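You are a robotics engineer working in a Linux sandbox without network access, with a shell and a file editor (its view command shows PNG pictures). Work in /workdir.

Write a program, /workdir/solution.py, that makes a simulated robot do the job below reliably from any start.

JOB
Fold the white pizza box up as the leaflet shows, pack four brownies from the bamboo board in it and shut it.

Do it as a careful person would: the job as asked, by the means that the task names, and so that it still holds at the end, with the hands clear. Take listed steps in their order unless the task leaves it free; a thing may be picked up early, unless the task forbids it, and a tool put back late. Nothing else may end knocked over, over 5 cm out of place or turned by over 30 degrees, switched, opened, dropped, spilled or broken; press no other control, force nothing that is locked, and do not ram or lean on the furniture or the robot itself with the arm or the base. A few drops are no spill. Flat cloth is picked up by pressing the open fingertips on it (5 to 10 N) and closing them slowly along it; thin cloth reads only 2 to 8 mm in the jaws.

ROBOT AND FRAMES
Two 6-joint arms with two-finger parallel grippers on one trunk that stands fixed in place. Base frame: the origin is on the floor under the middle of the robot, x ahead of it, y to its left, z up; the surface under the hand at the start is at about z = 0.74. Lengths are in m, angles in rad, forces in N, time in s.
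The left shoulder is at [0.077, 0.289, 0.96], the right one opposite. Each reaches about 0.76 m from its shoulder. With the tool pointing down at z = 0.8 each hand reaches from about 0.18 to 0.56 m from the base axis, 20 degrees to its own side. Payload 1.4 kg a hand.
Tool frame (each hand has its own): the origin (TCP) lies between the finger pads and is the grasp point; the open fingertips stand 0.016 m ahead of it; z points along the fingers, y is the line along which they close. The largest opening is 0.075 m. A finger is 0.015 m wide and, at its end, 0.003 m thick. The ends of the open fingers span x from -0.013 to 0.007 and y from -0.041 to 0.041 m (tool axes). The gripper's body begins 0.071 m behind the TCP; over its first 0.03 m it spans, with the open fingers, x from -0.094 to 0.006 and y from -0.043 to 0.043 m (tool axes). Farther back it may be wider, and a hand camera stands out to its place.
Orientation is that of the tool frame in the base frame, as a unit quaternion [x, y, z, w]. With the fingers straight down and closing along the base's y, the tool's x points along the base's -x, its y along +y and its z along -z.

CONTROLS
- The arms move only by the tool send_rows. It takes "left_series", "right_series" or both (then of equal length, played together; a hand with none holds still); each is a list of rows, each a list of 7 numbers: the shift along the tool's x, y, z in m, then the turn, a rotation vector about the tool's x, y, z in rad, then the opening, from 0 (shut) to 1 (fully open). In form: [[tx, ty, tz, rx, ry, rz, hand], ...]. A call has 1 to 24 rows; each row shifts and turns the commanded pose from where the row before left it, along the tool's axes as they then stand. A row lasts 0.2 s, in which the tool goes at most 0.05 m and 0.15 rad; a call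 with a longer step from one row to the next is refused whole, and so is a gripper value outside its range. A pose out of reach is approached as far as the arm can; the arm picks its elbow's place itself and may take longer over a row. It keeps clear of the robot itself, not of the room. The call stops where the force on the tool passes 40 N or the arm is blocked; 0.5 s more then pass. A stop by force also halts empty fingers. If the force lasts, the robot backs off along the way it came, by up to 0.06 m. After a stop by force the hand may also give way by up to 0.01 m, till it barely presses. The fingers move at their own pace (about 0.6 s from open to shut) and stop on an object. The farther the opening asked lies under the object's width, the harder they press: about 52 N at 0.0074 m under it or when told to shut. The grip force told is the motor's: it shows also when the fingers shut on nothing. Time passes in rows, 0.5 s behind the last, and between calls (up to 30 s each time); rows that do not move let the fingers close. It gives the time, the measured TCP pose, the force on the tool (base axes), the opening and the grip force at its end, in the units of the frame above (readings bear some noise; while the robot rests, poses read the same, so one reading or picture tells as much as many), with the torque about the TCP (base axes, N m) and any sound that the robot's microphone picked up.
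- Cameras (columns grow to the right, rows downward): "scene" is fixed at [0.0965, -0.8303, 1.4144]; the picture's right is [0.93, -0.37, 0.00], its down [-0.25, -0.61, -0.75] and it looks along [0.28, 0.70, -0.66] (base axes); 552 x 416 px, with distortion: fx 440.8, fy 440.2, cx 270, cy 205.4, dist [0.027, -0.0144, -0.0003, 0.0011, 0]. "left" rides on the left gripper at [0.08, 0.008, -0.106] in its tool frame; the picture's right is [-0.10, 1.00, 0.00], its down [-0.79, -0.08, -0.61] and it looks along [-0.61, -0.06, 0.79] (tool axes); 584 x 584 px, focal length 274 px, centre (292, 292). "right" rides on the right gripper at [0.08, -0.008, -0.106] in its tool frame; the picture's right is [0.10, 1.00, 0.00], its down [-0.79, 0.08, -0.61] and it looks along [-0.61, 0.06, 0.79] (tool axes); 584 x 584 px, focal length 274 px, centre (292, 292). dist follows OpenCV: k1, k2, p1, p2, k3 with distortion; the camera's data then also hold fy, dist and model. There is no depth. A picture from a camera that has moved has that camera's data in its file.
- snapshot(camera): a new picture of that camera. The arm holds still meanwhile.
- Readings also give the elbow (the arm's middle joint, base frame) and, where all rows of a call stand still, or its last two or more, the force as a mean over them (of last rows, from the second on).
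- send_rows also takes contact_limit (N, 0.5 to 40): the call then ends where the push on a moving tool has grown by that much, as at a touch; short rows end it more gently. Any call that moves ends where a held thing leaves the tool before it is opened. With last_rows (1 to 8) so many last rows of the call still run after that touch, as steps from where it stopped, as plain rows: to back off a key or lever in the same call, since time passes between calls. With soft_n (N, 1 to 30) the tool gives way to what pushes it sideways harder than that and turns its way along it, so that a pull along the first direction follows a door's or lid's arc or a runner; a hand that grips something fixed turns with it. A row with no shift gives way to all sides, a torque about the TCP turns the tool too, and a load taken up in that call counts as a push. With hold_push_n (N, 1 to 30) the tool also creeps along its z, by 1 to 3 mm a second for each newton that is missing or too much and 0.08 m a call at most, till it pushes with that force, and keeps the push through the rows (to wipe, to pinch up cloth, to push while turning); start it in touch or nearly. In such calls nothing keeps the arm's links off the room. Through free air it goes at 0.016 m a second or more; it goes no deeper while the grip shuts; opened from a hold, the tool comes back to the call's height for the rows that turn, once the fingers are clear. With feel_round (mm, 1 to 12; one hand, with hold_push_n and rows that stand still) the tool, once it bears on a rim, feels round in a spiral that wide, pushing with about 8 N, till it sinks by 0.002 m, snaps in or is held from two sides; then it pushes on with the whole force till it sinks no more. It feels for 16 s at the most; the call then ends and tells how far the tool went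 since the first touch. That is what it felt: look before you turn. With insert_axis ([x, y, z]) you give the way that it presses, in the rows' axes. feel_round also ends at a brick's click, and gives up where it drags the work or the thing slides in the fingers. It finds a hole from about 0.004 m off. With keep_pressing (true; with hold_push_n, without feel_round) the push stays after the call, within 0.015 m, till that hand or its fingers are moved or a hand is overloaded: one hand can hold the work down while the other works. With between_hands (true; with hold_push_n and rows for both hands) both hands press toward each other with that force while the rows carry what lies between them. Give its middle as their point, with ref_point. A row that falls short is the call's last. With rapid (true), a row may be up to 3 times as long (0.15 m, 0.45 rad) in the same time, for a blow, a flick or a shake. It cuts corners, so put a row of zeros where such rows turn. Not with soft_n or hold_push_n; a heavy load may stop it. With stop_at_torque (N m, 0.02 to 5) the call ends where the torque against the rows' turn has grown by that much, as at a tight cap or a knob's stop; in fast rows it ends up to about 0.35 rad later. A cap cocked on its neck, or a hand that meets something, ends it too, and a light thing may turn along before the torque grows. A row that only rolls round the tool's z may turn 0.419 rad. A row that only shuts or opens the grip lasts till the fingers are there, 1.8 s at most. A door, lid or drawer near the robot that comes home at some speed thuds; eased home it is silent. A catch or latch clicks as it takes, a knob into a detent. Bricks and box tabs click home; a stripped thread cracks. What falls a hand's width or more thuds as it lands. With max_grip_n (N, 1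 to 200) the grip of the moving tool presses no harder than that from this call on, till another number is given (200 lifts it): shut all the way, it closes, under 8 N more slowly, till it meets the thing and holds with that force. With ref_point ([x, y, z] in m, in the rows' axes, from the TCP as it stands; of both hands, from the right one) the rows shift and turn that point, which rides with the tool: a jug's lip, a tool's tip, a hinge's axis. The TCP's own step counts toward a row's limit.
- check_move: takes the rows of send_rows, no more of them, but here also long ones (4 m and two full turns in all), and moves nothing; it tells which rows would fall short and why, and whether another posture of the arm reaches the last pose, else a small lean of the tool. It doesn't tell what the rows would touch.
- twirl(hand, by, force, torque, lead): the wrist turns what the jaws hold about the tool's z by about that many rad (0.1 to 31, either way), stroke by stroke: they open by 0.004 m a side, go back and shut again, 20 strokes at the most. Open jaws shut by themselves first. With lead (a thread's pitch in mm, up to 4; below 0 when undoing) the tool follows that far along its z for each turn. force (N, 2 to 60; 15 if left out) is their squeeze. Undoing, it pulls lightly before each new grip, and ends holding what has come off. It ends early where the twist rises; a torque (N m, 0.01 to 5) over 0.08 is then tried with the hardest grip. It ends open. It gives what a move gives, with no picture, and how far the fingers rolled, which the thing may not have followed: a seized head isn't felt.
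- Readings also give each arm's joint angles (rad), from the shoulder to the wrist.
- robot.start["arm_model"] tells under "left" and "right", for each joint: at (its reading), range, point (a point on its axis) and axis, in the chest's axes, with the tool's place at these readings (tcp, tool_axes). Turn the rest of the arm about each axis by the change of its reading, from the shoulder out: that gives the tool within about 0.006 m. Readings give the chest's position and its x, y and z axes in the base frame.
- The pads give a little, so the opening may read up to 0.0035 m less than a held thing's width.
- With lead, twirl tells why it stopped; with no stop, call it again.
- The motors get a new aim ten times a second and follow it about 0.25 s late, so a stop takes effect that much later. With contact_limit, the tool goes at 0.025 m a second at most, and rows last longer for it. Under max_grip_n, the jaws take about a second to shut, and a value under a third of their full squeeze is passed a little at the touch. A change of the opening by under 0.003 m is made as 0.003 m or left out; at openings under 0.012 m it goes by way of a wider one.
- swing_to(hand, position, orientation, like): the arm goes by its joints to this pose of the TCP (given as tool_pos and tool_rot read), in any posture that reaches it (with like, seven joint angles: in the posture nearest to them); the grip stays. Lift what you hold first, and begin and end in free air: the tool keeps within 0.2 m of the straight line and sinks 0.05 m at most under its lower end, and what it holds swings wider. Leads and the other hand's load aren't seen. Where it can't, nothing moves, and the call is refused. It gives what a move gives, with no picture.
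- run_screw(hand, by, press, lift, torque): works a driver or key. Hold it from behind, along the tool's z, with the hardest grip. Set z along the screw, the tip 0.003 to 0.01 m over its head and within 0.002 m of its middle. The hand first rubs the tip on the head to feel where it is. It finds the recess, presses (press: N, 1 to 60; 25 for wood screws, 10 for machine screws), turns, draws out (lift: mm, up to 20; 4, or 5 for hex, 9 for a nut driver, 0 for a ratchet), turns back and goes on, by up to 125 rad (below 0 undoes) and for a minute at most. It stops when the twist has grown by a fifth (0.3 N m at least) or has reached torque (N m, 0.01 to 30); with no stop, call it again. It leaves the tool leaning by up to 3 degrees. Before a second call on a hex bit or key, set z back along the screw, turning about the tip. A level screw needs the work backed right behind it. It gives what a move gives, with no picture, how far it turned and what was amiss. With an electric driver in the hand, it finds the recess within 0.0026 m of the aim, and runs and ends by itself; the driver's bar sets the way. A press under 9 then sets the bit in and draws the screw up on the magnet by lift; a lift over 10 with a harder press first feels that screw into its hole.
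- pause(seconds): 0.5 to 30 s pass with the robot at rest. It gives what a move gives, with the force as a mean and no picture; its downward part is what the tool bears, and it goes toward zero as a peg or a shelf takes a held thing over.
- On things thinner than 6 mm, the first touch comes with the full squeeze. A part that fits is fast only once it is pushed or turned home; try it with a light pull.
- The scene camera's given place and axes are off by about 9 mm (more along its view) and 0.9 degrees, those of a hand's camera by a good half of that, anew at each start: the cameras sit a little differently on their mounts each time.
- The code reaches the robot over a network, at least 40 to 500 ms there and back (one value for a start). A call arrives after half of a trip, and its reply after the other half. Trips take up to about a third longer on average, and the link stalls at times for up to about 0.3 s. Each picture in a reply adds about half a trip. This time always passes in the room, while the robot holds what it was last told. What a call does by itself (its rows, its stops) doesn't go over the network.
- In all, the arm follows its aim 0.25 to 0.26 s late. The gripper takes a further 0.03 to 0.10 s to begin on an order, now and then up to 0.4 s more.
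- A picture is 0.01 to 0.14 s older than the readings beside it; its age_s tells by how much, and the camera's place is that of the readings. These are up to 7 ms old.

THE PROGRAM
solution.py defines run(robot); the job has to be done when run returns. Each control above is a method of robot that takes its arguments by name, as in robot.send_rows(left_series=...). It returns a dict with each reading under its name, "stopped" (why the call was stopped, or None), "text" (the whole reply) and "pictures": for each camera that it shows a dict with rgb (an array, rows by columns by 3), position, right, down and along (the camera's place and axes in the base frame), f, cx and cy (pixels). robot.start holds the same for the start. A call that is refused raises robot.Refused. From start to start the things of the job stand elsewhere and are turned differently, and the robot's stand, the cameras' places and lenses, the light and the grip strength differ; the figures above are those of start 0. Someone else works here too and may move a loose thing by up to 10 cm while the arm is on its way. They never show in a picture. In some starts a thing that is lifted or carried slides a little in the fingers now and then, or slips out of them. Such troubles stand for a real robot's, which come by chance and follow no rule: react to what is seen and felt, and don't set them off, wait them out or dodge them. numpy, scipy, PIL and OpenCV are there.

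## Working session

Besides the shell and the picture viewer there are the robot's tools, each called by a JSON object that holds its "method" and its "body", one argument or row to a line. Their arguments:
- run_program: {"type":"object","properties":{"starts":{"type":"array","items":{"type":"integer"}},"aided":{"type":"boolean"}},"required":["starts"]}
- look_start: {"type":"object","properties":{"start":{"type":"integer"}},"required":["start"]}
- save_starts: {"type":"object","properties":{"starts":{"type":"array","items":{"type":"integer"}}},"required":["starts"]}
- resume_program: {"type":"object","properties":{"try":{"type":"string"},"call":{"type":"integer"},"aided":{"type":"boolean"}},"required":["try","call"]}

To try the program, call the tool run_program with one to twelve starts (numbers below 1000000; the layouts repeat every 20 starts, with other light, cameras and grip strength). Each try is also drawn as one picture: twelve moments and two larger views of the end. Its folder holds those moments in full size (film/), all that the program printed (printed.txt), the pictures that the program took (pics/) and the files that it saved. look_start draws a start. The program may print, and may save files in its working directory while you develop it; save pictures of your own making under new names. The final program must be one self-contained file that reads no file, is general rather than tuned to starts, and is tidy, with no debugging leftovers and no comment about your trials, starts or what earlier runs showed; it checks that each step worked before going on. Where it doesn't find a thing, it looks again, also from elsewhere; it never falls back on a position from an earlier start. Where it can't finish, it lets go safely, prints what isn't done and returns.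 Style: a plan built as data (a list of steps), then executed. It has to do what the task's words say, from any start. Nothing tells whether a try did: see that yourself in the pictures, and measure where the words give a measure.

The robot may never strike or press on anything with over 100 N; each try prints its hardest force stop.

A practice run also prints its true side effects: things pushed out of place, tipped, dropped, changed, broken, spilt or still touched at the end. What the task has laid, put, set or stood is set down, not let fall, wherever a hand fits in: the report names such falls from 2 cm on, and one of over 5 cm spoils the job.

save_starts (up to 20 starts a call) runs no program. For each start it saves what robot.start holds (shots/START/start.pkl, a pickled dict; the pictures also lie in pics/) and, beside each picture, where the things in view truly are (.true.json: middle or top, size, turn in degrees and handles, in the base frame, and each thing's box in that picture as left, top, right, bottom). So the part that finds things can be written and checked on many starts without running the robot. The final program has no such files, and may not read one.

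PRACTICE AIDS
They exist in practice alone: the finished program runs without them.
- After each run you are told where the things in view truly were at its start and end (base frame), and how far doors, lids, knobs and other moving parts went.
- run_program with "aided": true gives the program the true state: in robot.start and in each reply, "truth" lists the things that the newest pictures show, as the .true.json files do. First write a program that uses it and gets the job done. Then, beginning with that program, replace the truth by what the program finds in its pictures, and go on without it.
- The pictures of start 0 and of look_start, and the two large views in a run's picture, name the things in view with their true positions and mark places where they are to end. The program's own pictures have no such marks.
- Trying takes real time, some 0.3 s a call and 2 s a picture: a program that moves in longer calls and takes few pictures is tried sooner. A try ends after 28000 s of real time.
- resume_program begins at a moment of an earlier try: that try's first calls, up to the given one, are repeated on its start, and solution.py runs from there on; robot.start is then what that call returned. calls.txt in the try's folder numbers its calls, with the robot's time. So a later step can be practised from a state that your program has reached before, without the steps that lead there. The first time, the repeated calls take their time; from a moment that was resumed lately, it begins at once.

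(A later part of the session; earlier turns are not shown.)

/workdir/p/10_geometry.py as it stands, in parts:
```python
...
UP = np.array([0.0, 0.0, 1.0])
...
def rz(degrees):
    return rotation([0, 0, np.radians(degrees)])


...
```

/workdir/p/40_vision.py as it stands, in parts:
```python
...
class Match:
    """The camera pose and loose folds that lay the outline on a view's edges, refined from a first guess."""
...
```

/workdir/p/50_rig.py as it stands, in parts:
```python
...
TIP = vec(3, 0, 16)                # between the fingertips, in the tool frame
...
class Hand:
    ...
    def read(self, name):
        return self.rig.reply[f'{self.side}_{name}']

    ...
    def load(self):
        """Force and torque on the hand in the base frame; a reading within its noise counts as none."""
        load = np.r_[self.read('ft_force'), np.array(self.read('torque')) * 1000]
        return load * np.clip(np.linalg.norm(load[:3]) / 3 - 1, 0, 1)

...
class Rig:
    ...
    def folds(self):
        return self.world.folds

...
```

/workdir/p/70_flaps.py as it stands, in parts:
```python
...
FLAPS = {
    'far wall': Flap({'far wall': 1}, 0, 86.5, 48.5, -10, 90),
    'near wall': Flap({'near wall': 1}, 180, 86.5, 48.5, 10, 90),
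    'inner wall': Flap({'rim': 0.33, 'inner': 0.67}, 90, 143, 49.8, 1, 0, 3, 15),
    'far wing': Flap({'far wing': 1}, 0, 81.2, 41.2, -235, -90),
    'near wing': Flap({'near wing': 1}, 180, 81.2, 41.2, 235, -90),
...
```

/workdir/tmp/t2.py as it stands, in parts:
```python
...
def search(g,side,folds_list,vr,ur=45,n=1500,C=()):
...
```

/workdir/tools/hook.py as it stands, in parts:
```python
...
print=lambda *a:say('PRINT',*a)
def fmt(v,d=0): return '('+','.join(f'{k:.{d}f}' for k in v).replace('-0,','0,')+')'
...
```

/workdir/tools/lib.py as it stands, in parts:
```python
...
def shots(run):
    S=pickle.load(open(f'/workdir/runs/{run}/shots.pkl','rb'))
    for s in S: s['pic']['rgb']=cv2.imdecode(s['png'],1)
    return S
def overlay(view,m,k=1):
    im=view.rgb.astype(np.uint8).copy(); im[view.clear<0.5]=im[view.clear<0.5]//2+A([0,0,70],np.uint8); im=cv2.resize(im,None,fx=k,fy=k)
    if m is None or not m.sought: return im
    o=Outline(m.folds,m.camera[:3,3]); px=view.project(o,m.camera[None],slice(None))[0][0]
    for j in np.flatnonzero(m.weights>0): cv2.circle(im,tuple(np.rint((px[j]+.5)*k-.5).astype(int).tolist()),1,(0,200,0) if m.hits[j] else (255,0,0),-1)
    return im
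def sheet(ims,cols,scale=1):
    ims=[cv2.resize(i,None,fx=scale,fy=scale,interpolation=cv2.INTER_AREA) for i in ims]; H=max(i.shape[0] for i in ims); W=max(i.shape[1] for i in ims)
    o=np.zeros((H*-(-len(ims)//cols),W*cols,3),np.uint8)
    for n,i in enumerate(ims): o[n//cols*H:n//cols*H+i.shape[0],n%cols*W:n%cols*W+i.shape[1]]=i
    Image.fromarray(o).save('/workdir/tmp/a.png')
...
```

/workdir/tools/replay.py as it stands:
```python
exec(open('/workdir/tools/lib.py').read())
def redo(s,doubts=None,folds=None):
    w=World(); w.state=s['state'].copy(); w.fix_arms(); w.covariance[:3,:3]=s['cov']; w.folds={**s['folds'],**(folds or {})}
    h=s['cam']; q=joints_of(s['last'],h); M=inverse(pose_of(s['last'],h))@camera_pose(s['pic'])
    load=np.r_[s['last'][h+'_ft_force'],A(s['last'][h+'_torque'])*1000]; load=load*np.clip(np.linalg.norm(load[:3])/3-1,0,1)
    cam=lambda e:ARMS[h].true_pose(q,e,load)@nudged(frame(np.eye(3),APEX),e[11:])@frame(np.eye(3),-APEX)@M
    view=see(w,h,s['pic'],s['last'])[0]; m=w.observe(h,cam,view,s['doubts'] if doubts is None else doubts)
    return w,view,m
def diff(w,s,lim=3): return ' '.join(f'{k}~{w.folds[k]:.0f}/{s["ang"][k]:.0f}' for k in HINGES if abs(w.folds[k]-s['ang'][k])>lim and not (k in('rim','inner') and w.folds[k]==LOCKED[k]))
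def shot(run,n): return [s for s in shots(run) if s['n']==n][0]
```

```bash
cd /workdir; ./lg 071_start113 "== raise_lid" | sed '/== pack 1/,$d' | cut -c1-120 | head -56; sed -n '14,22p;300,312p' runs/071_start110/log.txt | cut -c1-130
```

```text
== raise_lid @686 t1416
689 look L 103/113 s1 d(1,1,0)
690 hold_fron L(-31,88,15) e(-1,0,0) F(0,0,2) w34 g0
691 grip:hold_fron L(-30,89,15) e(0,1,0) F(-1,0,0) w9 g25 | in=103 box=(368,-144)-1
692 drag L(-33,88,31) e(0,-1,0) F(0,-3,1) w9 g25 | box=(370,-141)0
694 raise_lid L(-30,94,14) e(0,2,-1) F(-1,1,0) w9 g25 | lid=-1 box=(371,-136)0t15
695 raise_lid R(-2,-283,35) e(-2,0,0) F(1,-2,-2) w0 g12 | box=(372,-135)0t15
696 raise_lid L(-28,85,16) e(2,-3,1) r(-1,0,0) F(2,-2,5) w9 g24 | lid=8 box=(373,-140)0t1
697 raise_lid R(0,-82,195) e(0,-2,-1) r(-1,0,0) F(1,-1,0) w0 g12 | lid=11
698 raise_lid R(0,-276,72) e(0,1,2) F(-1,0,1) w0 g12 | in=104 lid=0 box=(373,-140)0
699 raise_lid R(-1,-363,121) e(-1,-38,61) r(-21,-1,18) F(0,0,0) w0 g13 | rim=76
701 grip:release_f L(-32,90,13) e(-2,2,-2) r(0,1,0) F(0,0,1) w28 g0 | rim=75
702 release_f L(-31,88,88) e(-1,0,-2) F(-1,1,-1) w28 g0
705 look L 127/139 s2 d(1,2,1) rim~80/75 in~100/104 Nw~80/86 | lid=-1
PRINT Could not raise_lid: the lid did not come up.
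708 grip:let_go L(0,27,113) e(0,-1,-2) F(-1,0,0) w40 g0
709 let_go L(0,55,195) e(1,27,80) F(0,0,-1) w40 g0
715 look L 159/186 s0 d(-2,-2,0) rim~80/75 in~100/104 Nw~73/86 | bk=28
719 look L 100/118 s0 d(2,2,0) rim~80/75 in~100/104 Nw~73/86
720 hold_fron L(-30,88,16) e(0,0,1) F(-1,2,1) w35 g0
721 grip:hold_fron L(-29,89,15) e(1,1,0) F(0,0,0) w9 g19 | in=105 box=(373,-139)0
722 drag L(-33,90,31) e(0,1,0) F(0,1,0) w9 g19 | box=(373,-139)1
724 raise_lid L(-29,93,15) e(1,1,-1) F(1,-2,-1) w9 g19 | box=(374,-135)1t15
725 raise_lid R(-1,-284,35) e(-1,-1,0) F(1,-1,-1) w0 g13 | box=(374,-134)1t15
726 raise_lid L(-32,93,14) e(-2,5,-1) r(1,1,0) F(-3,3,5) w9 g19 | box=(374,-136)1
727 raise_lid R(0,-81,194) e(0,-1,-2) F(2,-2,0) w0 g12 | lid=8
728 raise_lid R(0,-277,71) e(0,1,0) F(-1,1,1) w0 g13 | lid=0
729 raise_lid R(0,-366,120) e(0,-41,60) r(-21,-1,18) F(-1,1,-1) w0 g13
731 grip:release_f L(-31,91,13) e(-1,3,-2) r(1,0,0) F(0,0,2) w28 g0 | rim=74
732 release_f L(-30,89,87) e(0,1,-3) F(-1,0,-2) w28 g0
735 look L 122/139 s2 d(2,4,0) rim~80/74 in~100/105 Nw~71/86
PRINT Could not raise_lid: the lid did not come up.
738 grip:let_go L(-2,26,115) e(0,-1,0) F(0,-1,1) w40 g0
739 let_go L(-3,55,196) e(-1,29,80) F(-2,2,-2) w40 g0
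745 look L 159/188 s0 d(-5,0,0) rim~80/74 in~100/105 Nw~71/86 | bk=32
749 look L 100/119 s1 d(6,-1,0) rim~80/74 in~100/105 Nw~71/86
750 hold_fron L(-30,87,17) e(0,-1,2) F(0,0,0) w34 g0
751 grip:hold_fron L(-31,88,15) e(-1,0,0) F(1,-1,0) w9 g26 | in=106 box=(375,-137)1
752 drag L(-35,89,32) e(-1,1,0) F(-1,0,0) w9 g26 | in=107 box=(373,-138)1
754 raise_lid L(-29,94,15) e(1,1,0) F(1,-2,0) w9 g26 | lid=-1 box=(372,-134)0t15
755 raise_lid R(0,-284,34) e(0,-1,-1) F(1,-1,-1) w0 g13
756 raise_lid L(-31,92,15) e(-1,4,0) r(1,0,0) F(-1,4,4) w9 g26 | box=(373,-136)0
757 raise_lid R(1,-82,195) e(1,-2,-1) F(1,-2,1) w0 g12 | lid=7
758 raise_lid R(0,-276,71) e(0,1,1) F(-1,2,1) w0 g13 | lid=0
759 raise_lid R(0,-365,118) e(0,-40,58) r(-21,-1,18) F(0,-1,0) w0 g12
761 grip:release_f L(-32,91,12) e(-2,3,-3) r(1,1,0) F(0,1,1) w28 g0 | rim=72 in=106
762 release_f L(-30,88,88) e(0,0,-2) F(1,0,-2) w28 g0
765 look L 124/139 s2 d(2,4,0) rim~80/72 in~100/106 Nw~70/86
54 roll_edge R(-81,-11,2) e(-8,-1,-0) r(0,2,1) F(-3,-2,18) w43 g17 | N=54 box=(393,-185)-7
55 roll_edge R(-85,-11,12) e(0,0,-1) r(0,0,-0) F(1,0,-1) w55 g0 | N=27 box=(394,-185)-7
56 raise_fla R(-73,-10,53) e(-1,0,0) r(0,0,0) F(1,0,-2) w65 g0 | 
58 look R 222/225 s1 d(6,0,-0) sd(1.0,1.2,0.2)  | 
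59 raise_fla R(-80,-11,18) e(-2,-1,1) r(0,0,0) F(1,1,0) w59 g0 | 
60 look R 189/196 s0 d(1,0,-0) sd(0.9,1.1,0.2)  | 
   ! stopped in row 1 (right hand): the force on the tool passed its limit at 40 N (the readings are from after the stop); the com
65 grip:roll_edge R(-76,-12,2) e(1,-2,-0) r(0,-1,1) F(1,1,3) w42 g0 | box=(395,-186)-7
PRINT Could not raise_wall: stopped in row 1 (right hand): the force on the tool passed its limit at 40 N (the readings are from a
513 fold_over R(43,-237,5) e(6,-2,2) r(-1,-1,1) F(4,4,20) w34 g0 | Fw=125
514 fold_over R(44,-235,3) e(7,0,0) r(-1,-2,1) F(-2,0,24) w18 g0 | Fw=167
515 fold_over R(41,-236,3) e(4,-1,-0) r(-1,-1,0) F(-3,-3,17) w75 g1 | Fw=86
519 look R 86/86 s0 d(-1,1,0) sd(1.3,1.4,0.3) Fb~80/87 Nb~93/90 | 
== crease_wing near wing @519 t922
521 look R 123/123 s0 d(-1,-1,-0) sd(1.2,1.0,0.2) Fb~80/87 Nb~93/90 | 
522 raise_fla R(-67,-237,19) e(-1,-2,3) r(0,0,0) F(0,0,1) w60 g0 | 
523 look R 107/109 s0 d(0,0,0) sd(1.1,0.9,0.2) Fb~80/87 Nb~93/90 | 
   ! right hand out of reach, approached as far as the arm can: row 4 (row 4: the arm would meet the robot's body; short by 0.003 
PRINT Could not crease_wing: a pose was out of reach.
532 grip:let_go R(-114,-244,2) e(-15,-6,-4) r(-2,4,0) F(0,-1,3) w72 g0 | box=(358,-163)-5
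533 let_go R(-110,-240,91) e(-10,-1,84) r(-3,4,0) F(0,0,-2) w72 g0 | 
537 look L 151/163 s0 d(-5,-4,-1) sd(1.3,1.0,0.3)  | 
```

```bash
cd /workdir; ./lg 071_start113 "== crease_wing near" | sed '/== crease_flap/,$d' | grep -E "grip:roll" | cut -c1-100; echo; for r in 101 102 103 106 110 113; do echo -n "$r: "; awk '/^==/{if(n)printf "%s:%d ",s,n; s=$2 substr($3,1,1); n=0} /grip:roll_edge/{n++} END{print ""}' runs/071_start$r/log.txt; done; for r in 21 29 37 45 52 58; do echo -n "$r: "; awk '/^==/{if(n)printf "%s:%d ",s,n; s=$2 substr($3,1,1); n=0} /grip:roll_edge/{n++} END{print ""}' runs/069_start$r/log.txt; done; python3 - <<'E'
exec(open('tools/replay.py').read())
ims=[]
for n in (705,715):
    s=shot('071_start113',n); print(n,{k:round(s['folds'][k]) for k in('back','lid','flap','far wing','near wing')},{k:round(s['est'][k]) for k in('back','lid','flap','far wing','near wing')})
    for back in (s['est']['back'],28):
        w,v,m=redo(s,[],dict(back=back,lid=0)); print(n,round(back),f'{m.found:.0f}/{m.sought:.0f} merit {m.merit:.0f}',round(w.folds['back'])); ims.append(overlay(v,m)[0:420])
sheet(ims,2)
E
```

```text
482 grip:roll_edge R(-67,-235,2) e(-1,0,-1) r(0,1,-1) F(0,0,26) w58 g6
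494 grip:roll_edge R(-70,-234,3) e(-4,1,0) r(0,1,-1) F(1,0,29) w53 g7 | box=(370,-167)-3
507 grip:roll_edge R(-78,-234,2) e(-12,1,-1) r(0,3,-1) F(-6,-3,30) w42 g6 | Nw=0 box=(368,-168)-3
519 grip:roll_edge R(-67,-234,2) e(-1,1,-1) r(0,1,-1) F(0,1,27) w55 g5 | box=(367,-171)-3
531 grip:roll_edge R(-71,-235,2) e(-5,0,0) r(0,2,-1) F(-1,-2,27) w52 g6 | box=(365,-171)-3
545 grip:roll_edge R(-78,-236,2) e(-11,-1,0) r(0,3,-1) F(-4,-4,32) w40 g6 | Nw=0 box=(364,-172)-4
558 grip:roll_edge R(-71,-234,2) e(-5,1,-1) r(0,1,-1) F(0,-2,28) w53 g6 | box=(359,-174)-4
571 grip:roll_edge R(-74,-234,3) e(-8,1,0) r(1,2,-1) F(-4,-3,31) w43 g5 | box=(357,-174)-5
583 grip:roll_edge R(-61,-234,3) e(5,1,0) r(1,-1,0) F(1,0,25) w53 g10 | Nw=8
595 grip:roll_edge R(-64,-234,2) e(2,1,0) r(1,-1,0) F(1,0,25) w49 g10 | box=(358,-173)-4
606 grip:roll_edge R(-68,-234,2) e(4,1,0) r(1,-1,-1) F(2,0,25) w40 g7 | Nw=34

101: raise_walln:4 raise_wallf:3 curl_inner_wall@:4 crease_wingf:3 crease_wingn:3 crease_flap@:3 
102: raise_walln:3 raise_wallf:3 curl_inner_wall@:4 crease_wingf:4 crease_wingn:8 crease_flap@:2 
103: raise_walln:3 raise_wallf:3 curl_inner_wall@:4 crease_wingf:5 crease_wingn:2 crease_flap@:2 
106: raise_walln:3 raise_wallf:3 curl_inner_wall@:4 crease_wingf:4 crease_wingn:2 crease_flap@:2 
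110: raise_walln:5 raise_wallf:3 curl_inner_wall@:4 crease_wingf:3 crease_wingn:2 crease_flap@:3 
113: raise_walln:4 raise_wallf:3 curl_inner_wall@:4 crease_wingf:3 crease_wingn:11 crease_flap@:2 
21: raise_walln:4 raise_wallf:3 curl_inner_wall@:4 crease_wingf:4 crease_wingn:3 crease_flap@:2 
29: raise_walln:3 raise_wallf:3 curl_inner_wall@:4 crease_wingf:2 crease_wingn:3 crease_flap@:3 
37: raise_walln:4 raise_wallf:3 curl_inner_wall@:4 crease_wingf:4 crease_wingn:3 crease_flap@:2 
45: raise_walln:4 raise_wallf:3 curl_inner_wall@:4 crease_wingf:4 crease_wingn:3 crease_flap@:2 
52: raise_walln:4 raise_wallf:2 curl_inner_wall@:4 crease_wingf:3 crease_wingn:2 crease_flap@:3 
58: raise_walln:4 raise_wallf:3 curl_inner_wall@:5 
705 {'back': 30, 'lid': 0, 'flap': 54, 'far wing': 91, 'near wing': 83} {'back': 16, 'lid': 0, 'flap': 54, 'far wing': 83, 'near wing': 80}
705 16 128/139 merit 115 16
705 28 127/139 merit 114 29
715 {'back': 16, 'lid': 0, 'flap': 54, 'far wing': 83, 'near wing': 80} {'back': 15, 'lid': 0, 'flap': 54, 'far wing': 79, 'near wing': 73}
715 15 159/186 merit 132 15
715 28 152/191 merit 112 27
```

View /workdir/tmp/a.png

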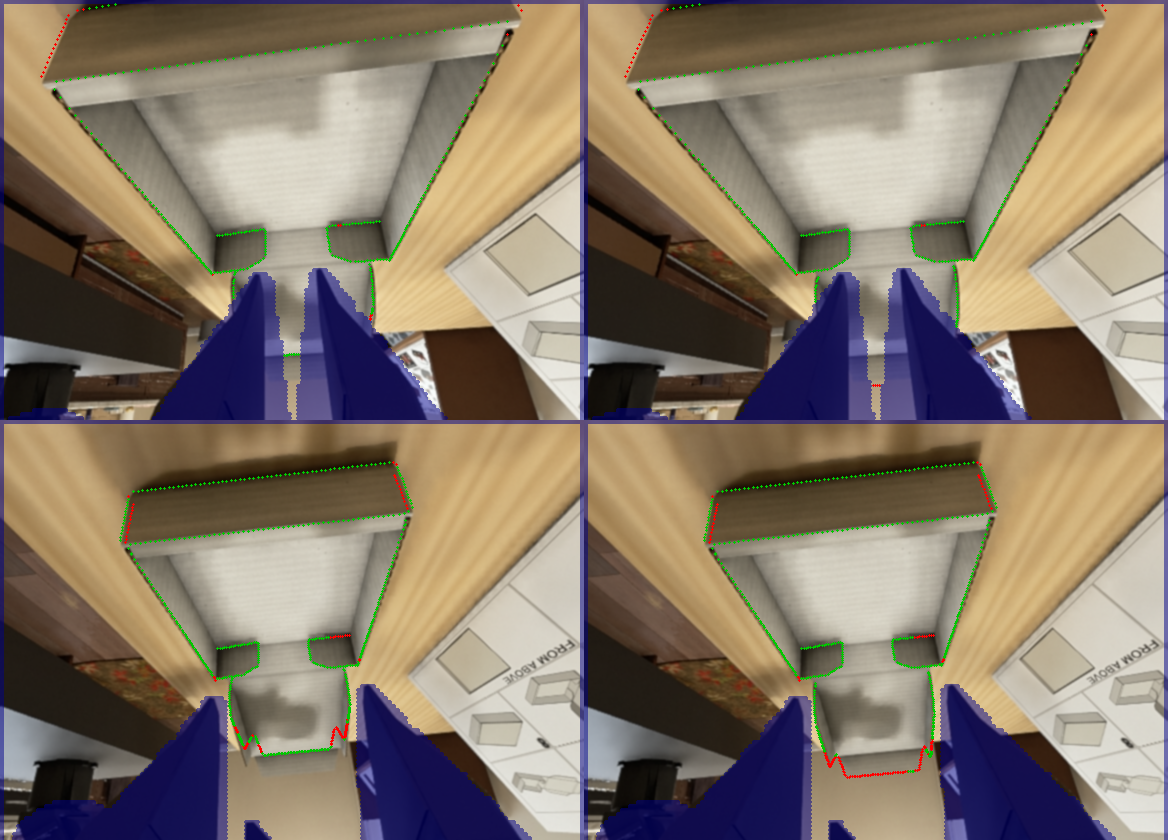

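```bash
cd /workdir; cat > tmp/e6.py <<'E'
exec(open('tools/lib.py').read())
import re
rows=[]
for d in sorted(glob.glob('runs/069_start*')+glob.glob('runs/071_start*')):
    D=pickle.load(open(d+'/data.pkl','rb')); S=[s for s in pickle.load(open(d+'/shots.pkl','rb')) if 'est' in s]
    L=[l for l in open(d+'/log.txt') if 'grip:roll_edge' in l]; k=0; prev=None; stroke=0
    for i,(step,c,side,cmd,rd,q,f,t) in enumerate(D):
        if c!='grip:roll_edge': continue
        l=L[k]; k+=1; n=int(l.split()[0])
        name={'raise_wall near wall':'near wall','raise_wall far wall':'far wall','curl_inner_wall':'inner wall','crease_wing far wing':'far wing','crease_wing near wing':'near wing','crease_flap':'flap'}[step]
        fl=FLAPS[name]; b=[s for s in S if s['n']<n][-1]; a=[s for s in S if s['n']>n]
        ang=lambda s,key:sum(s[key][h] for h in fl.hinges)
        stroke=stroke+1 if prev==name else 0; prev=name
        if ang(b,'est')>=4 or not a: continue
        _,_,_,_,rd0,_,f0,t0=D[i-1]; f0=A(f0); t0=A(t0)*1000
        out=rz(b['after'][2]+fl.outward)[:,0]; tip=rd0[:3,:3]@TIP
        tq=t0-np.cross(tip,f0); cop=-(tq@np.cross(UP,out))/f0[2]
        e=A([float(x) for x in re.search(r' e\(([^)]*)\)',l)[1].split(',')])@rz(fl.outward)[:,0]
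        w=float(re.search(r' w(\d+)',l)[1]); g=re.search(r' g(\d+)',l)[1]
        rows.append((name,d[10+4:],stroke%3,cop,f0[2],e,w-(15+fl.length),g,ang(a[0],'ang')))
for r in sorted(rows,key=lambda r:(r[0],r[3])): print('%-10s %4s s%d cop%4.0f F%3.0f e%4.0f dw%4.0f g%-3s -> %.0f'%r)
E
python3 tmp/e6.py | awk '{printf "%s%s",$0,(NR%2?"   |   ":"\n")}'
```

```text
far wall     21 s0 cop  31 F 26 e   6 dw -12 g8   -> 18   |   far wall     52 s0 cop  32 F 25 e   4 dw  -8 g12  -> 19
far wall     58 s0 cop  32 F 24 e   7 dw -14 g8   -> 15   |   far wall     29 s0 cop  33 F 25 e   5 dw  -8 g8   -> 19
far wall    102 s0 cop  34 F 26 e   5 dw  -8 g6   -> 17   |   far wall     37 s0 cop  39 F 26 e   3 dw  -6 g5   -> 19
far wall    113 s0 cop  40 F 26 e   4 dw -12 g10  -> 18   |   far wall    106 s0 cop  40 F 27 e   2 dw -10 g10  -> 18
far wall     45 s0 cop  41 F 28 e   1 dw  -8 g10  -> 20   |   far wall    110 s0 cop  42 F 26 e   3 dw -10 g7   -> 19
far wing     21 s0 cop -33 F 24 e  -3 dw  -0 g8   -> 0   |   far wing     37 s0 cop -30 F 24 e  -6 dw  -1 g7   -> 0
far wing    102 s0 cop  27 F 25 e   4 dw  -6 g8   -> 0   |   far wing     21 s1 cop  28 F 25 e   7 dw -12 g6   -> 17
far wing    101 s0 cop  29 F 24 e   4 dw  -4 g6   -> 22   |   far wing     52 s0 cop  30 F 25 e   5 dw  -7 g5   -> 20
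far wing     29 s0 cop  30 F 22 e   3 dw  -4 g11  -> 22   |   far wing     37 s1 cop  30 F 28 e   7 dw -15 g12  -> 15
far wing    102 s1 cop  30 F 26 e   6 dw -10 g6   -> 16   |   far wing    110 s0 cop  31 F 24 e   4 dw  -4 g6   -> 20
far wing    103 s2 cop  33 F 28 e   8 dw -19 g7   -> 13   |   far wing    103 s1 cop  35 F 28 e   8 dw -11 g5   -> 0
far wing    113 s0 cop  36 F 27 e   4 dw  -8 g5   -> 14   |   far wing     45 s0 cop  37 F 26 e   0 dw  -0 g6   -> 23
far wing    103 s0 cop  37 F 26 e   3 dw  -3 g6   -> 0   |   far wing    106 s0 cop  38 F 25 e   2 dw  -1 g5   -> 0
far wing    106 s1 cop  39 F 26 e   7 dw -12 g6   -> 15   |   flap         21 s0 cop   1 F 24 e  -0 dw  -1 g10  -> 23
flap         45 s0 cop   3 F 28 e  -1 dw  -1 g10  -> 24   |   flap         37 s0 cop   3 F 26 e   1 dw  -1 g5   -> 21
flap        102 s0 cop  11 F 26 e   0 dw  -3 g8   -> 22   |   flap        106 s0 cop  12 F 26 e  -0 dw  -1 g6   -> 22
flap        101 s0 cop  16 F 23 e  -0 dw  -1 g6   -> 22   |   flap        113 s0 cop  22 F 26 e   2 dw  -3 g5   -> 20
flap         29 s0 cop  27 F 24 e   1 dw  -2 g5   -> 21   |   flap        103 s0 cop  29 F 26 e   2 dw  -3 g12  -> 21
flap         52 s0 cop  30 F 26 e   2 dw  -4 g6   -> 21   |   flap        110 s0 cop  32 F 25 e   1 dw  -3 g12  -> 21
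inner wall   52 s0 cop  26 F 25 e   4 dw  -4 g6   -> 11   |   inner wall   58 s0 cop  30 F 27 e   9 dw -10 g6   -> 10
inner wall   21 s0 cop  30 F 27 e   7 dw  -8 g6   -> 10   |   inner wall  113 s0 cop  32 F 28 e   5 dw  -5 g6   -> 11
inner wall  110 s0 cop  32 F 28 e   5 dw  -7 g8   -> 11   |   inner wall   29 s0 cop  33 F 28 e   6 dw  -7 g10  -> 11
inner wall  102 s0 cop  33 F 27 e   5 dw  -7 g8   -> 10   |   inner wall   37 s0 cop  33 F 26 e   6 dw  -7 g7   -> 10
inner wall  101 s0 cop  33 F 28 e   6 dw  -5 g5   -> 11   |   inner wall  103 s0 cop  38 F 27 e   7 dw -13 g8   -> 13
inner wall  106 s0 cop  39 F 27 e   3 dw  -6 g6   -> 11   |   inner wall   45 s0 cop  41 F 26 e   6 dw  -7 g5   -> 11
near wall    29 s0 cop -28 F 25 e  -1 dw  -6 g5   -> 19   |   near wall    58 s0 cop   6 F 23 e  -2 dw  -4 g6   -> 16
near wall   110 s0 cop  12 F 27 e   0 dw  -6 g12  -> 16   |   near wall    45 s0 cop  29 F 24 e   3 dw  -6 g7   -> 19
near wall    37 s0 cop  29 F 27 e   1 dw  -6 g10  -> 15   |   near wall   106 s0 cop  33 F 24 e   2 dw  -6 g10  -> 19
near wall   102 s0 cop  33 F 22 e  -0 dw  -6 g9   -> 18   |   near wall    52 s0 cop  33 F 23 e  -1 dw  -4 g6   -> 20
near wall   103 s0 cop  34 F 24 e   1 dw  -4 g11  -> 17   |   near wall    21 s0 cop  35 F 22 e   0 dw  -8 g10  -> 19
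near wall   113 s0 cop  36 F 26 e   2 dw  -6 g8   -> 12   |   near wall   101 s0 cop  37 F 25 e   0 dw  -6 g11  -> 18
near wing   113 s2 cop -36 F 26 e  -5 dw  -3 g10  -> 22   |   near wing   102 s2 cop -32 F 25 e  -5 dw  -2 g9   -> 23
near wing   101 s0 cop -24 F 24 e  -0 dw  -7 g7   -> 23   |   near wing   102 s0 cop  -5 F 25 e  -2 dw  -1 g5   -> 0
near wing   113 s0 cop  -4 F 28 e   1 dw  -1 g5   -> 0   |   near wing    21 s0 cop   1 F 23 e  -1 dw  -7 g7   -> 23
near wing    29 s0 cop   2 F 23 e   0 dw  -1 g6   -> 19   |   near wing   113 s0 cop   3 F 27 e   1 dw   2 g6   -> 0
near wing   103 s0 cop   8 F 26 e   0 dw  -1 g6   -> 22   |   near wing    52 s0 cop  10 F 22 e  -2 dw   2 g6   -> 24
near wing    37 s0 cop  17 F 23 e   0 dw  -4 g7   -> 21   |   near wing   102 s0 cop  18 F 23 e  -2 dw   2 g5   -> 0
near wing   110 s0 cop  23 F 23 e  -2 dw  -4 g6   -> 22   |   near wing   106 s0 cop  26 F 24 e  -1 dw  -1 g5   -> 23
near wing   113 s1 cop  27 F 27 e   4 dw  -3 g7   -> 1   |   near wing    45 s0 cop  28 F 28 e   6 dw  -3 g6   -> 18
near wing   113 s1 cop  29 F 28 e   5 dw  -4 g6   -> 1   |   near wing   113 s0 cop  29 F 26 e   5 dw  -3 g6   -> 6
near wing   113 s2 cop  30 F 31 e  12 dw -14 g6   -> 0   |   near wing   113 s1 cop  30 F 31 e   8 dw -13 g5   -> 5
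near wing   102 s1 cop  33 F 25 e   4 dw  -5 g5   -> 0   |   near wing   113 s2 cop  33 F 29 e  11 dw -16 g6   -> 0
near wing   102 s1 cop  35 F 24 e  -0 dw  -4 g5   -> 4   |   near wing   102 s2 cop  39 F 27 e   7 dw -16 g5   -> 0
```

```bash
cd /workdir; sed -n '155,166p' runs/071_start102/log.txt | cut -c1-130; python3 - <<'E'
exec(open('tools/replay.py').read())
ims=[]
for run,n in (('071_start102',291),('069_start58',354)):
    s=shot(run,n)
    g=Match.good; Match.good=property(lambda m:m.found>15)
    w,v,m=redo(s); Match.good=g
    print(n,f'{m.found:.0f}/{m.sought:.0f} s{m.surprise:.0f}',fmt(w.state[:3]-s['state'][:3],1),diff(w,s),'F',s['last']['left_ft_force'],s['last']['left_torque'],s['pic'].get('age_s')); ims.append(overlay(v,m,1.3)[0:520])
sheet(ims,2)
E
```

```text
279 look R 164/165 s1 d(1,-1,-0) sd(0.9,0.9,0.2) rim~7/4 in~21/25 | 
283 grip:roll_edge R(-3,130,4) e(-2,-4,1) r(-1,0,0) F(-1,-2,25) w47 g6 | rim=5 in=29
284 roll_edge R(0,127,-3) e(2,-9,-5) r(-3,-1,-0) F(0,-6,24) w15 g0 | rim=16 in=100
285 roll_edge R(-3,138,13) e(-2,-1,0) r(0,0,0) F(0,0,-1) w27 g2 | fr=3 rim=8 in=76 box=(397,-229)-1t1
286 raise_fla R(-3,133,54) e(-2,-1,1) r(0,0,0) F(-3,-2,-0) w65 g0 | fr=1 rim=6 in=50 box=(397,-229)-1
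288 look R 133/135 s1 d(-1,-6,-1) sd(1.1,1.0,0.2) rim~21/6 in~35/50 | 
291 look L FAILED d(0,0,0) sd(8.1,8.1,2.0) rim~21/6 in~35/50 | 
PRINT Could not curl_inner_wall: the box was not where it was looked for.
294 grip:let_go L(-110,27,88) e(-1,0,-2) r(0,0,0) F(1,-2,0) w62 g0 | 
   ! left hand out of reach, approached as far as the arm can: row 3 (row 3: the arm can't take that pose from this posture; short
295 let_go L(-110,34,126) e(-1,6,37) r(0,0,0) F(-1,0,0) w62 g0 | 
301 look L 250/275 s4 d(-7,1,0) sd(1.4,1.1,0.3) Nf~95/91 rim~58/6 in~120/50 | 
291 97/166 s2 (-4.8,6.0,0.6) rim~21/6 inner~35/50 near back ear~93/90 F [-2.9, 4.6, -0.5] [-0.03, -0.02, 0.05] 0.02
354 91/150 s1 (-3.2,5.7,0.0) rim~19/0 inner~50/62 far wall~53/48 near front ear~95/92 near back ear~101/97 F [-2.9, 5.5, -0.4] [-0.02, -0.03, 0.01] 0.026
```

View /workdir/tmp/a.png

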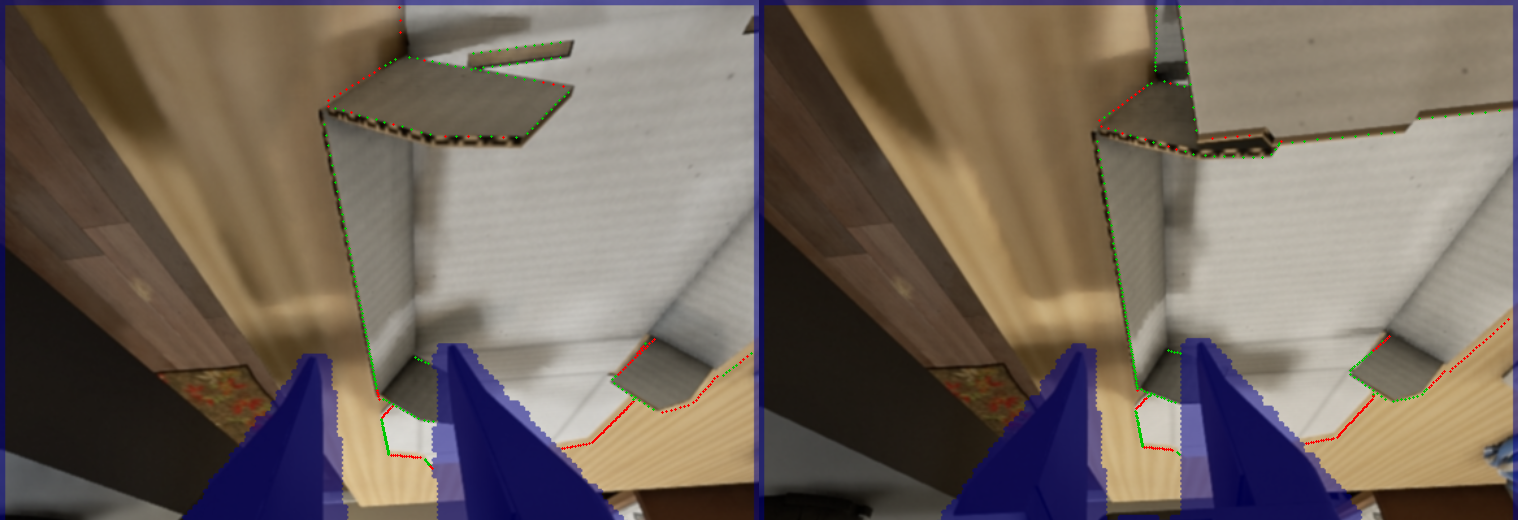

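```bash
cd /workdir; ls; wc -l p/*.py; cat b; cat lg; cat tmp/ed.py
```

```text
__pycache__
b
build.sh
dev
full.txt
lg
old
p
pics
runs
shots
solution.py
start0
tmp
tools
w
   97 p/10_geometry.py
   85 p/20_arm.py
  127 p/30_blank.py
  302 p/40_vision.py
  217 p/50_rig.py
  219 p/60_basics.py
  110 p/70_flaps.py
   89 p/75_ears.py
  173 p/80_front.py
   47 p/85_lid.py
  118 p/90_pack.py
  119 p/95_shut.py
   79 p/99_plan.py
 1782 total
#!/bin/bash
# ./b "STEPS expr" [run:n | run:stepname-prefix ...]
cd /workdir; cat p/*.py tools/hook.py tools/extra.py > solution.py
STEPS="$1"; shift
[ -n "$1" ] && python3 - "$@" <<'Q'
import sys,pickle,glob,re
out=[]
for arg in sys.argv[1:]:
    r,n=arg.split(':'); r=r.replace('_','_start') if 'start' not in r else r
    d=sorted(glob.glob(f'runs/{r}')+glob.glob(f'runs/{r}_*'))[0]; S=pickle.load(open(d+'/states.pkl','rb'))
    if not n.isdigit(): n=[re.search(r'@(\d+)',l)[1] for l in open(d+'/log.txt') if l.startswith('== '+n)][0]
    n=int(n); last=int(open(d+'/calls.txt').read().strip().split('\n')[-1].split()[0])
    out.append(S[n]); print('resume',d[5:],last-S['n']+n)
open('solution.py','a').write(f'STATE={out!r}\n')
Q
[ -n "$STEPS" ] && echo "STEPS=[$STEPS]" >> solution.py; python3 -m py_compile solution.py
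#!/bin/bash
# ./lg run [from-pattern] [exclude regex]
f=$(ls -d runs/$1* | tail -1)/log.txt
awk -v p="$2" 'p==""||$0~p{f=1} f' $f | grep -vE "${3:-^$}" | sed -E 's/ sd\([^)]*\)//; s/ +\| *$//; s/  +/ /g; s/-0([,)])/0\1/g; s/ r\(0,0,0\)//' | sed -E "s#; the commanded pose.*##; s#stopped in ##" | cut -c1-130
def sub(f,a,b,n=1):
    import glob
    f=glob.glob('/workdir/p/'+f+'*')[0]
    s=open(f).read(); assert s.count(a)>=1,(f,a); assert n!=1 or s.count(a)==1,(f,a,s.count(a)); open(f,'w').write(s.replace(a,b))
```

```bash
cd /workdir; cat p/10_geometry.py p/20_arm.py
```

```text
"""Folds a flat pizza box blank, packs four brownies into it and shuts it.

Lengths are in mm, angles in degrees (joints and rotation vectors in rad), forces in N. Places are given in the box
frame: its origin lies on the table under the middle of the floor panel, u points to the far wall, v to the front
wall and z up. The hand cameras match the card's edges to a model of the blank. That calibrates the arms, locates the
box and measures the folds.
"""
import re
from contextlib import contextmanager, suppress

import cv2
import numpy as np

TABLE = 740.0
UP = np.array([0.0, 0.0, 1.0])


class Setback(Exception):
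    """A step did not go as planned."""


# ---------------------------------------------------------------- geometry

def vec(*values):
    return np.array(values, float)


def sin(degrees):
    return np.sin(np.radians(degrees))


def cos(degrees):
    return np.cos(np.radians(degrees))


def rotation(vector):
    return cv2.Rodrigues(np.asarray(vector, float))[0]


def rotvec(matrix):
    return cv2.Rodrigues(np.ascontiguousarray(matrix))[0].ravel()


def rx(degrees):
    return rotation([np.radians(degrees), 0, 0])


def ry(degrees):
    return rotation([0, np.radians(degrees), 0])


def rz(degrees):
    return rotation([0, 0, np.radians(degrees)])


def att(face, azimuth=0, tilt=0):
    """Attitude of a hand: fingers down with the camera looking toward `face`, then tips swung toward `azimuth`."""
    return rz(azimuth) @ ry(-tilt) @ rz(face - azimuth) @ np.diag([-1.0, 1.0, -1.0])


def frame(axes, origin):
    pose = np.eye(4)
    pose[:3, :3], pose[:3, 3] = axes, origin
    return pose


def squared_up(axes):
    left, _, right = np.linalg.svd(axes)
    return left @ right


def apply(pose, points):
    return np.asarray(points) @ pose[:3, :3].T + pose[:3, 3]


def inverse(pose):
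    return frame(pose[:3, :3].T, -pose[:3, :3].T @ pose[:3, 3])


def nudged(pose, step):
    """The pose shifted by step[:3] and turned about its origin by step[3:], both in the outer axes."""
    return frame(rotation(step[3:6]) @ pose[:3, :3], pose[:3, 3] + step[:3])


def step_between(start, end):
    return np.r_[end[:3, 3] - start[:3, 3], rotvec(end[:3, :3] @ start[:3, :3].T)]


def on_table(x, y, yaw):
    return frame(rz(yaw), (x, y, TABLE))


def between(start, end, count):
    """Evenly spaced values after `start`, up to `end`."""
    return list(np.linspace(start, end, count + 1)[1:])


# ---------------------------------------------------------------- arms

JOINTS = [0, 1, 3, 4, 5, 6]
SERVO_STIFFNESS = vec(250, 350, 350, 20, 12, 10) * 1000      # N mm per rad between command and reading
FLEX = vec(0.5, 0.5, 1.5, 12, 14, 14) * 1e-6                 # rad per N mm between reading and true angle
HAND_WEIGHT, HAND_CENTRE = 9.8, vec(-40, 0, -120)
# Unknowns of each arm: joint offsets (6), shift (3) and lean (2) of its foot, shift (3) and turn (3) of its camera.
ERROR_MEAN = np.r_[np.zeros(9), 0.005, -0.017, np.zeros(6)]
ERROR_SPREAD = np.r_[np.radians([1, 1, 1, 2.5, 2.5, 5]), 8, 8, 4, 0.008, 0.008, 5, 5, 5, 0.008, 0.008, 0.008]


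class Arm:
    """Kinematics of one arm, and how its true hand departs from the readings."""

    def __init__(self, model, chest):
        self.home = np.array(model['at'])[JOINTS]
        self.limits = np.array(model['range'])[JOINTS]
        self.points = apply(chest, np.array(model['point'])[JOINTS] * 1000)
        axes = np.array(model['axis'])[JOINTS] @ chest[:3, :3].T
        self.axes = axes / np.linalg.norm(axes, axis=1)[:, None]
        self.tool = chest @ frame(squared_up(np.array(model['tool_axes']).T), np.array(model['tcp']) * 1000)

    def forward(self, joints):
        """Tool pose, Jacobian and a point on each joint's axis."""
        pose, points, axes = np.eye(4), [], []
        for point, axis, angle in zip(self.points, self.axes, joints - self.home):
            points.append(apply(pose, point))
            axes.append(pose[:3, :3] @ axis)
            turn = rotation(axis * angle)
            pose = pose @ frame(turn, point - turn @ point)
        pose, points, axes = pose @ self.tool, np.array(points), np.array(axes)
        return pose, np.vstack([np.cross(axes, pose[:3, 3] - points).T, axes.T]), points

    def solve(self, pose, joints=None):
        """Joint angles for a tool pose, and their margin to the limits (negative when out of reach)."""
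        joints = self.home if joints is None else joints
        scale = vec(1, 1, 1, 200, 200, 200)
        for _ in range(60):
            now, jacobian, _ = self.forward(joints)
            error, jacobian = step_between(now, pose) * scale, jacobian * scale[:, None]
            if np.linalg.norm(error) < 0.02:
                break
            step = np.linalg.solve(jacobian.T @ jacobian + 10 * np.eye(6), jacobian.T @ error)
            joints = joints + step * min(1, 0.3 / np.abs(step).max())
        margin = np.minimum(joints - self.limits[:, 0], self.limits[:, 1] - joints).min()
        return joints, margin if np.linalg.norm(error) < 1 else -1

    def foot(self, errors):
        turn = rotation([errors[9], errors[10], 0])
        return frame(turn, errors[6:9] + self.points[0] - turn @ self.points[0])

    def bend(self, joints, errors, load):
        """What each joint truly has beyond its reading, under a load (force and torque) on the tool."""
        pose, jacobian, _ = self.forward(joints)
        weight = -HAND_WEIGHT * UP
        return errors[:6] + FLEX * (jacobian.T @ (load + np.r_[weight, np.cross(pose[:3, :3] @ HAND_CENTRE, weight)]))

    def true_pose(self, joints, errors, load=0):
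        return self.foot(errors) @ self.forward(joints + self.bend(joints, errors, load))[0]

    def command(self, pose, errors, push):
        """Pose to command so that the hand truly is at `pose` while it exerts `push` (force and torque)."""
        joints, _ = self.solve(inverse(self.foot(errors)) @ pose)
        give = self.forward(joints)[1].T @ push / SERVO_STIFFNESS
        return self.forward(joints - self.bend(joints, errors, -push) + give)[0]

    def spheres(self, joints, pose, width):
        """Spheres (x, y, z, radius) that fill the arm, the gripper and its camera."""
        def chain(start, end, count):
            return list(np.linspace(start, end, count))

        hand = chain((-44, 0, -110, 40), (-44, 0, -170, 34), 3) + [(85, 0, -114, 24), (30, 0, -125, 16)]
        hand += chain((-12, -36, -88, 22), (-12, 36, -88, 22), 5) + chain((-8, -16, -76, 15), (-8, 16, -76, 15), 3)
        for side in (-1, 1):
            y = side * width / 2
            hand += chain((2, y + side, 11, 5), (-4, y + side * 4, -8, 10), 4)
            hand += chain((-8, y + side * 6, -20, 14), (-18, y + side * 12, -62, 25), 5)
            hand += [(x, side * 36, -88, 20) for x in (-80, -44)] + [(x, y + side * 12, -80, 18) for x in (-78, -46)]
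        hand = np.array(hand)
        hand[:, :3] = apply(pose, hand[:, :3])
        at = self.forward(joints)[2]
        links = [chain(np.r_[at[i], radius], np.r_[at[i + 1], radius], 7) for i, radius in ((1, 50), (2, 45), (3, 42))]
        return np.vstack([hand, *links])
```

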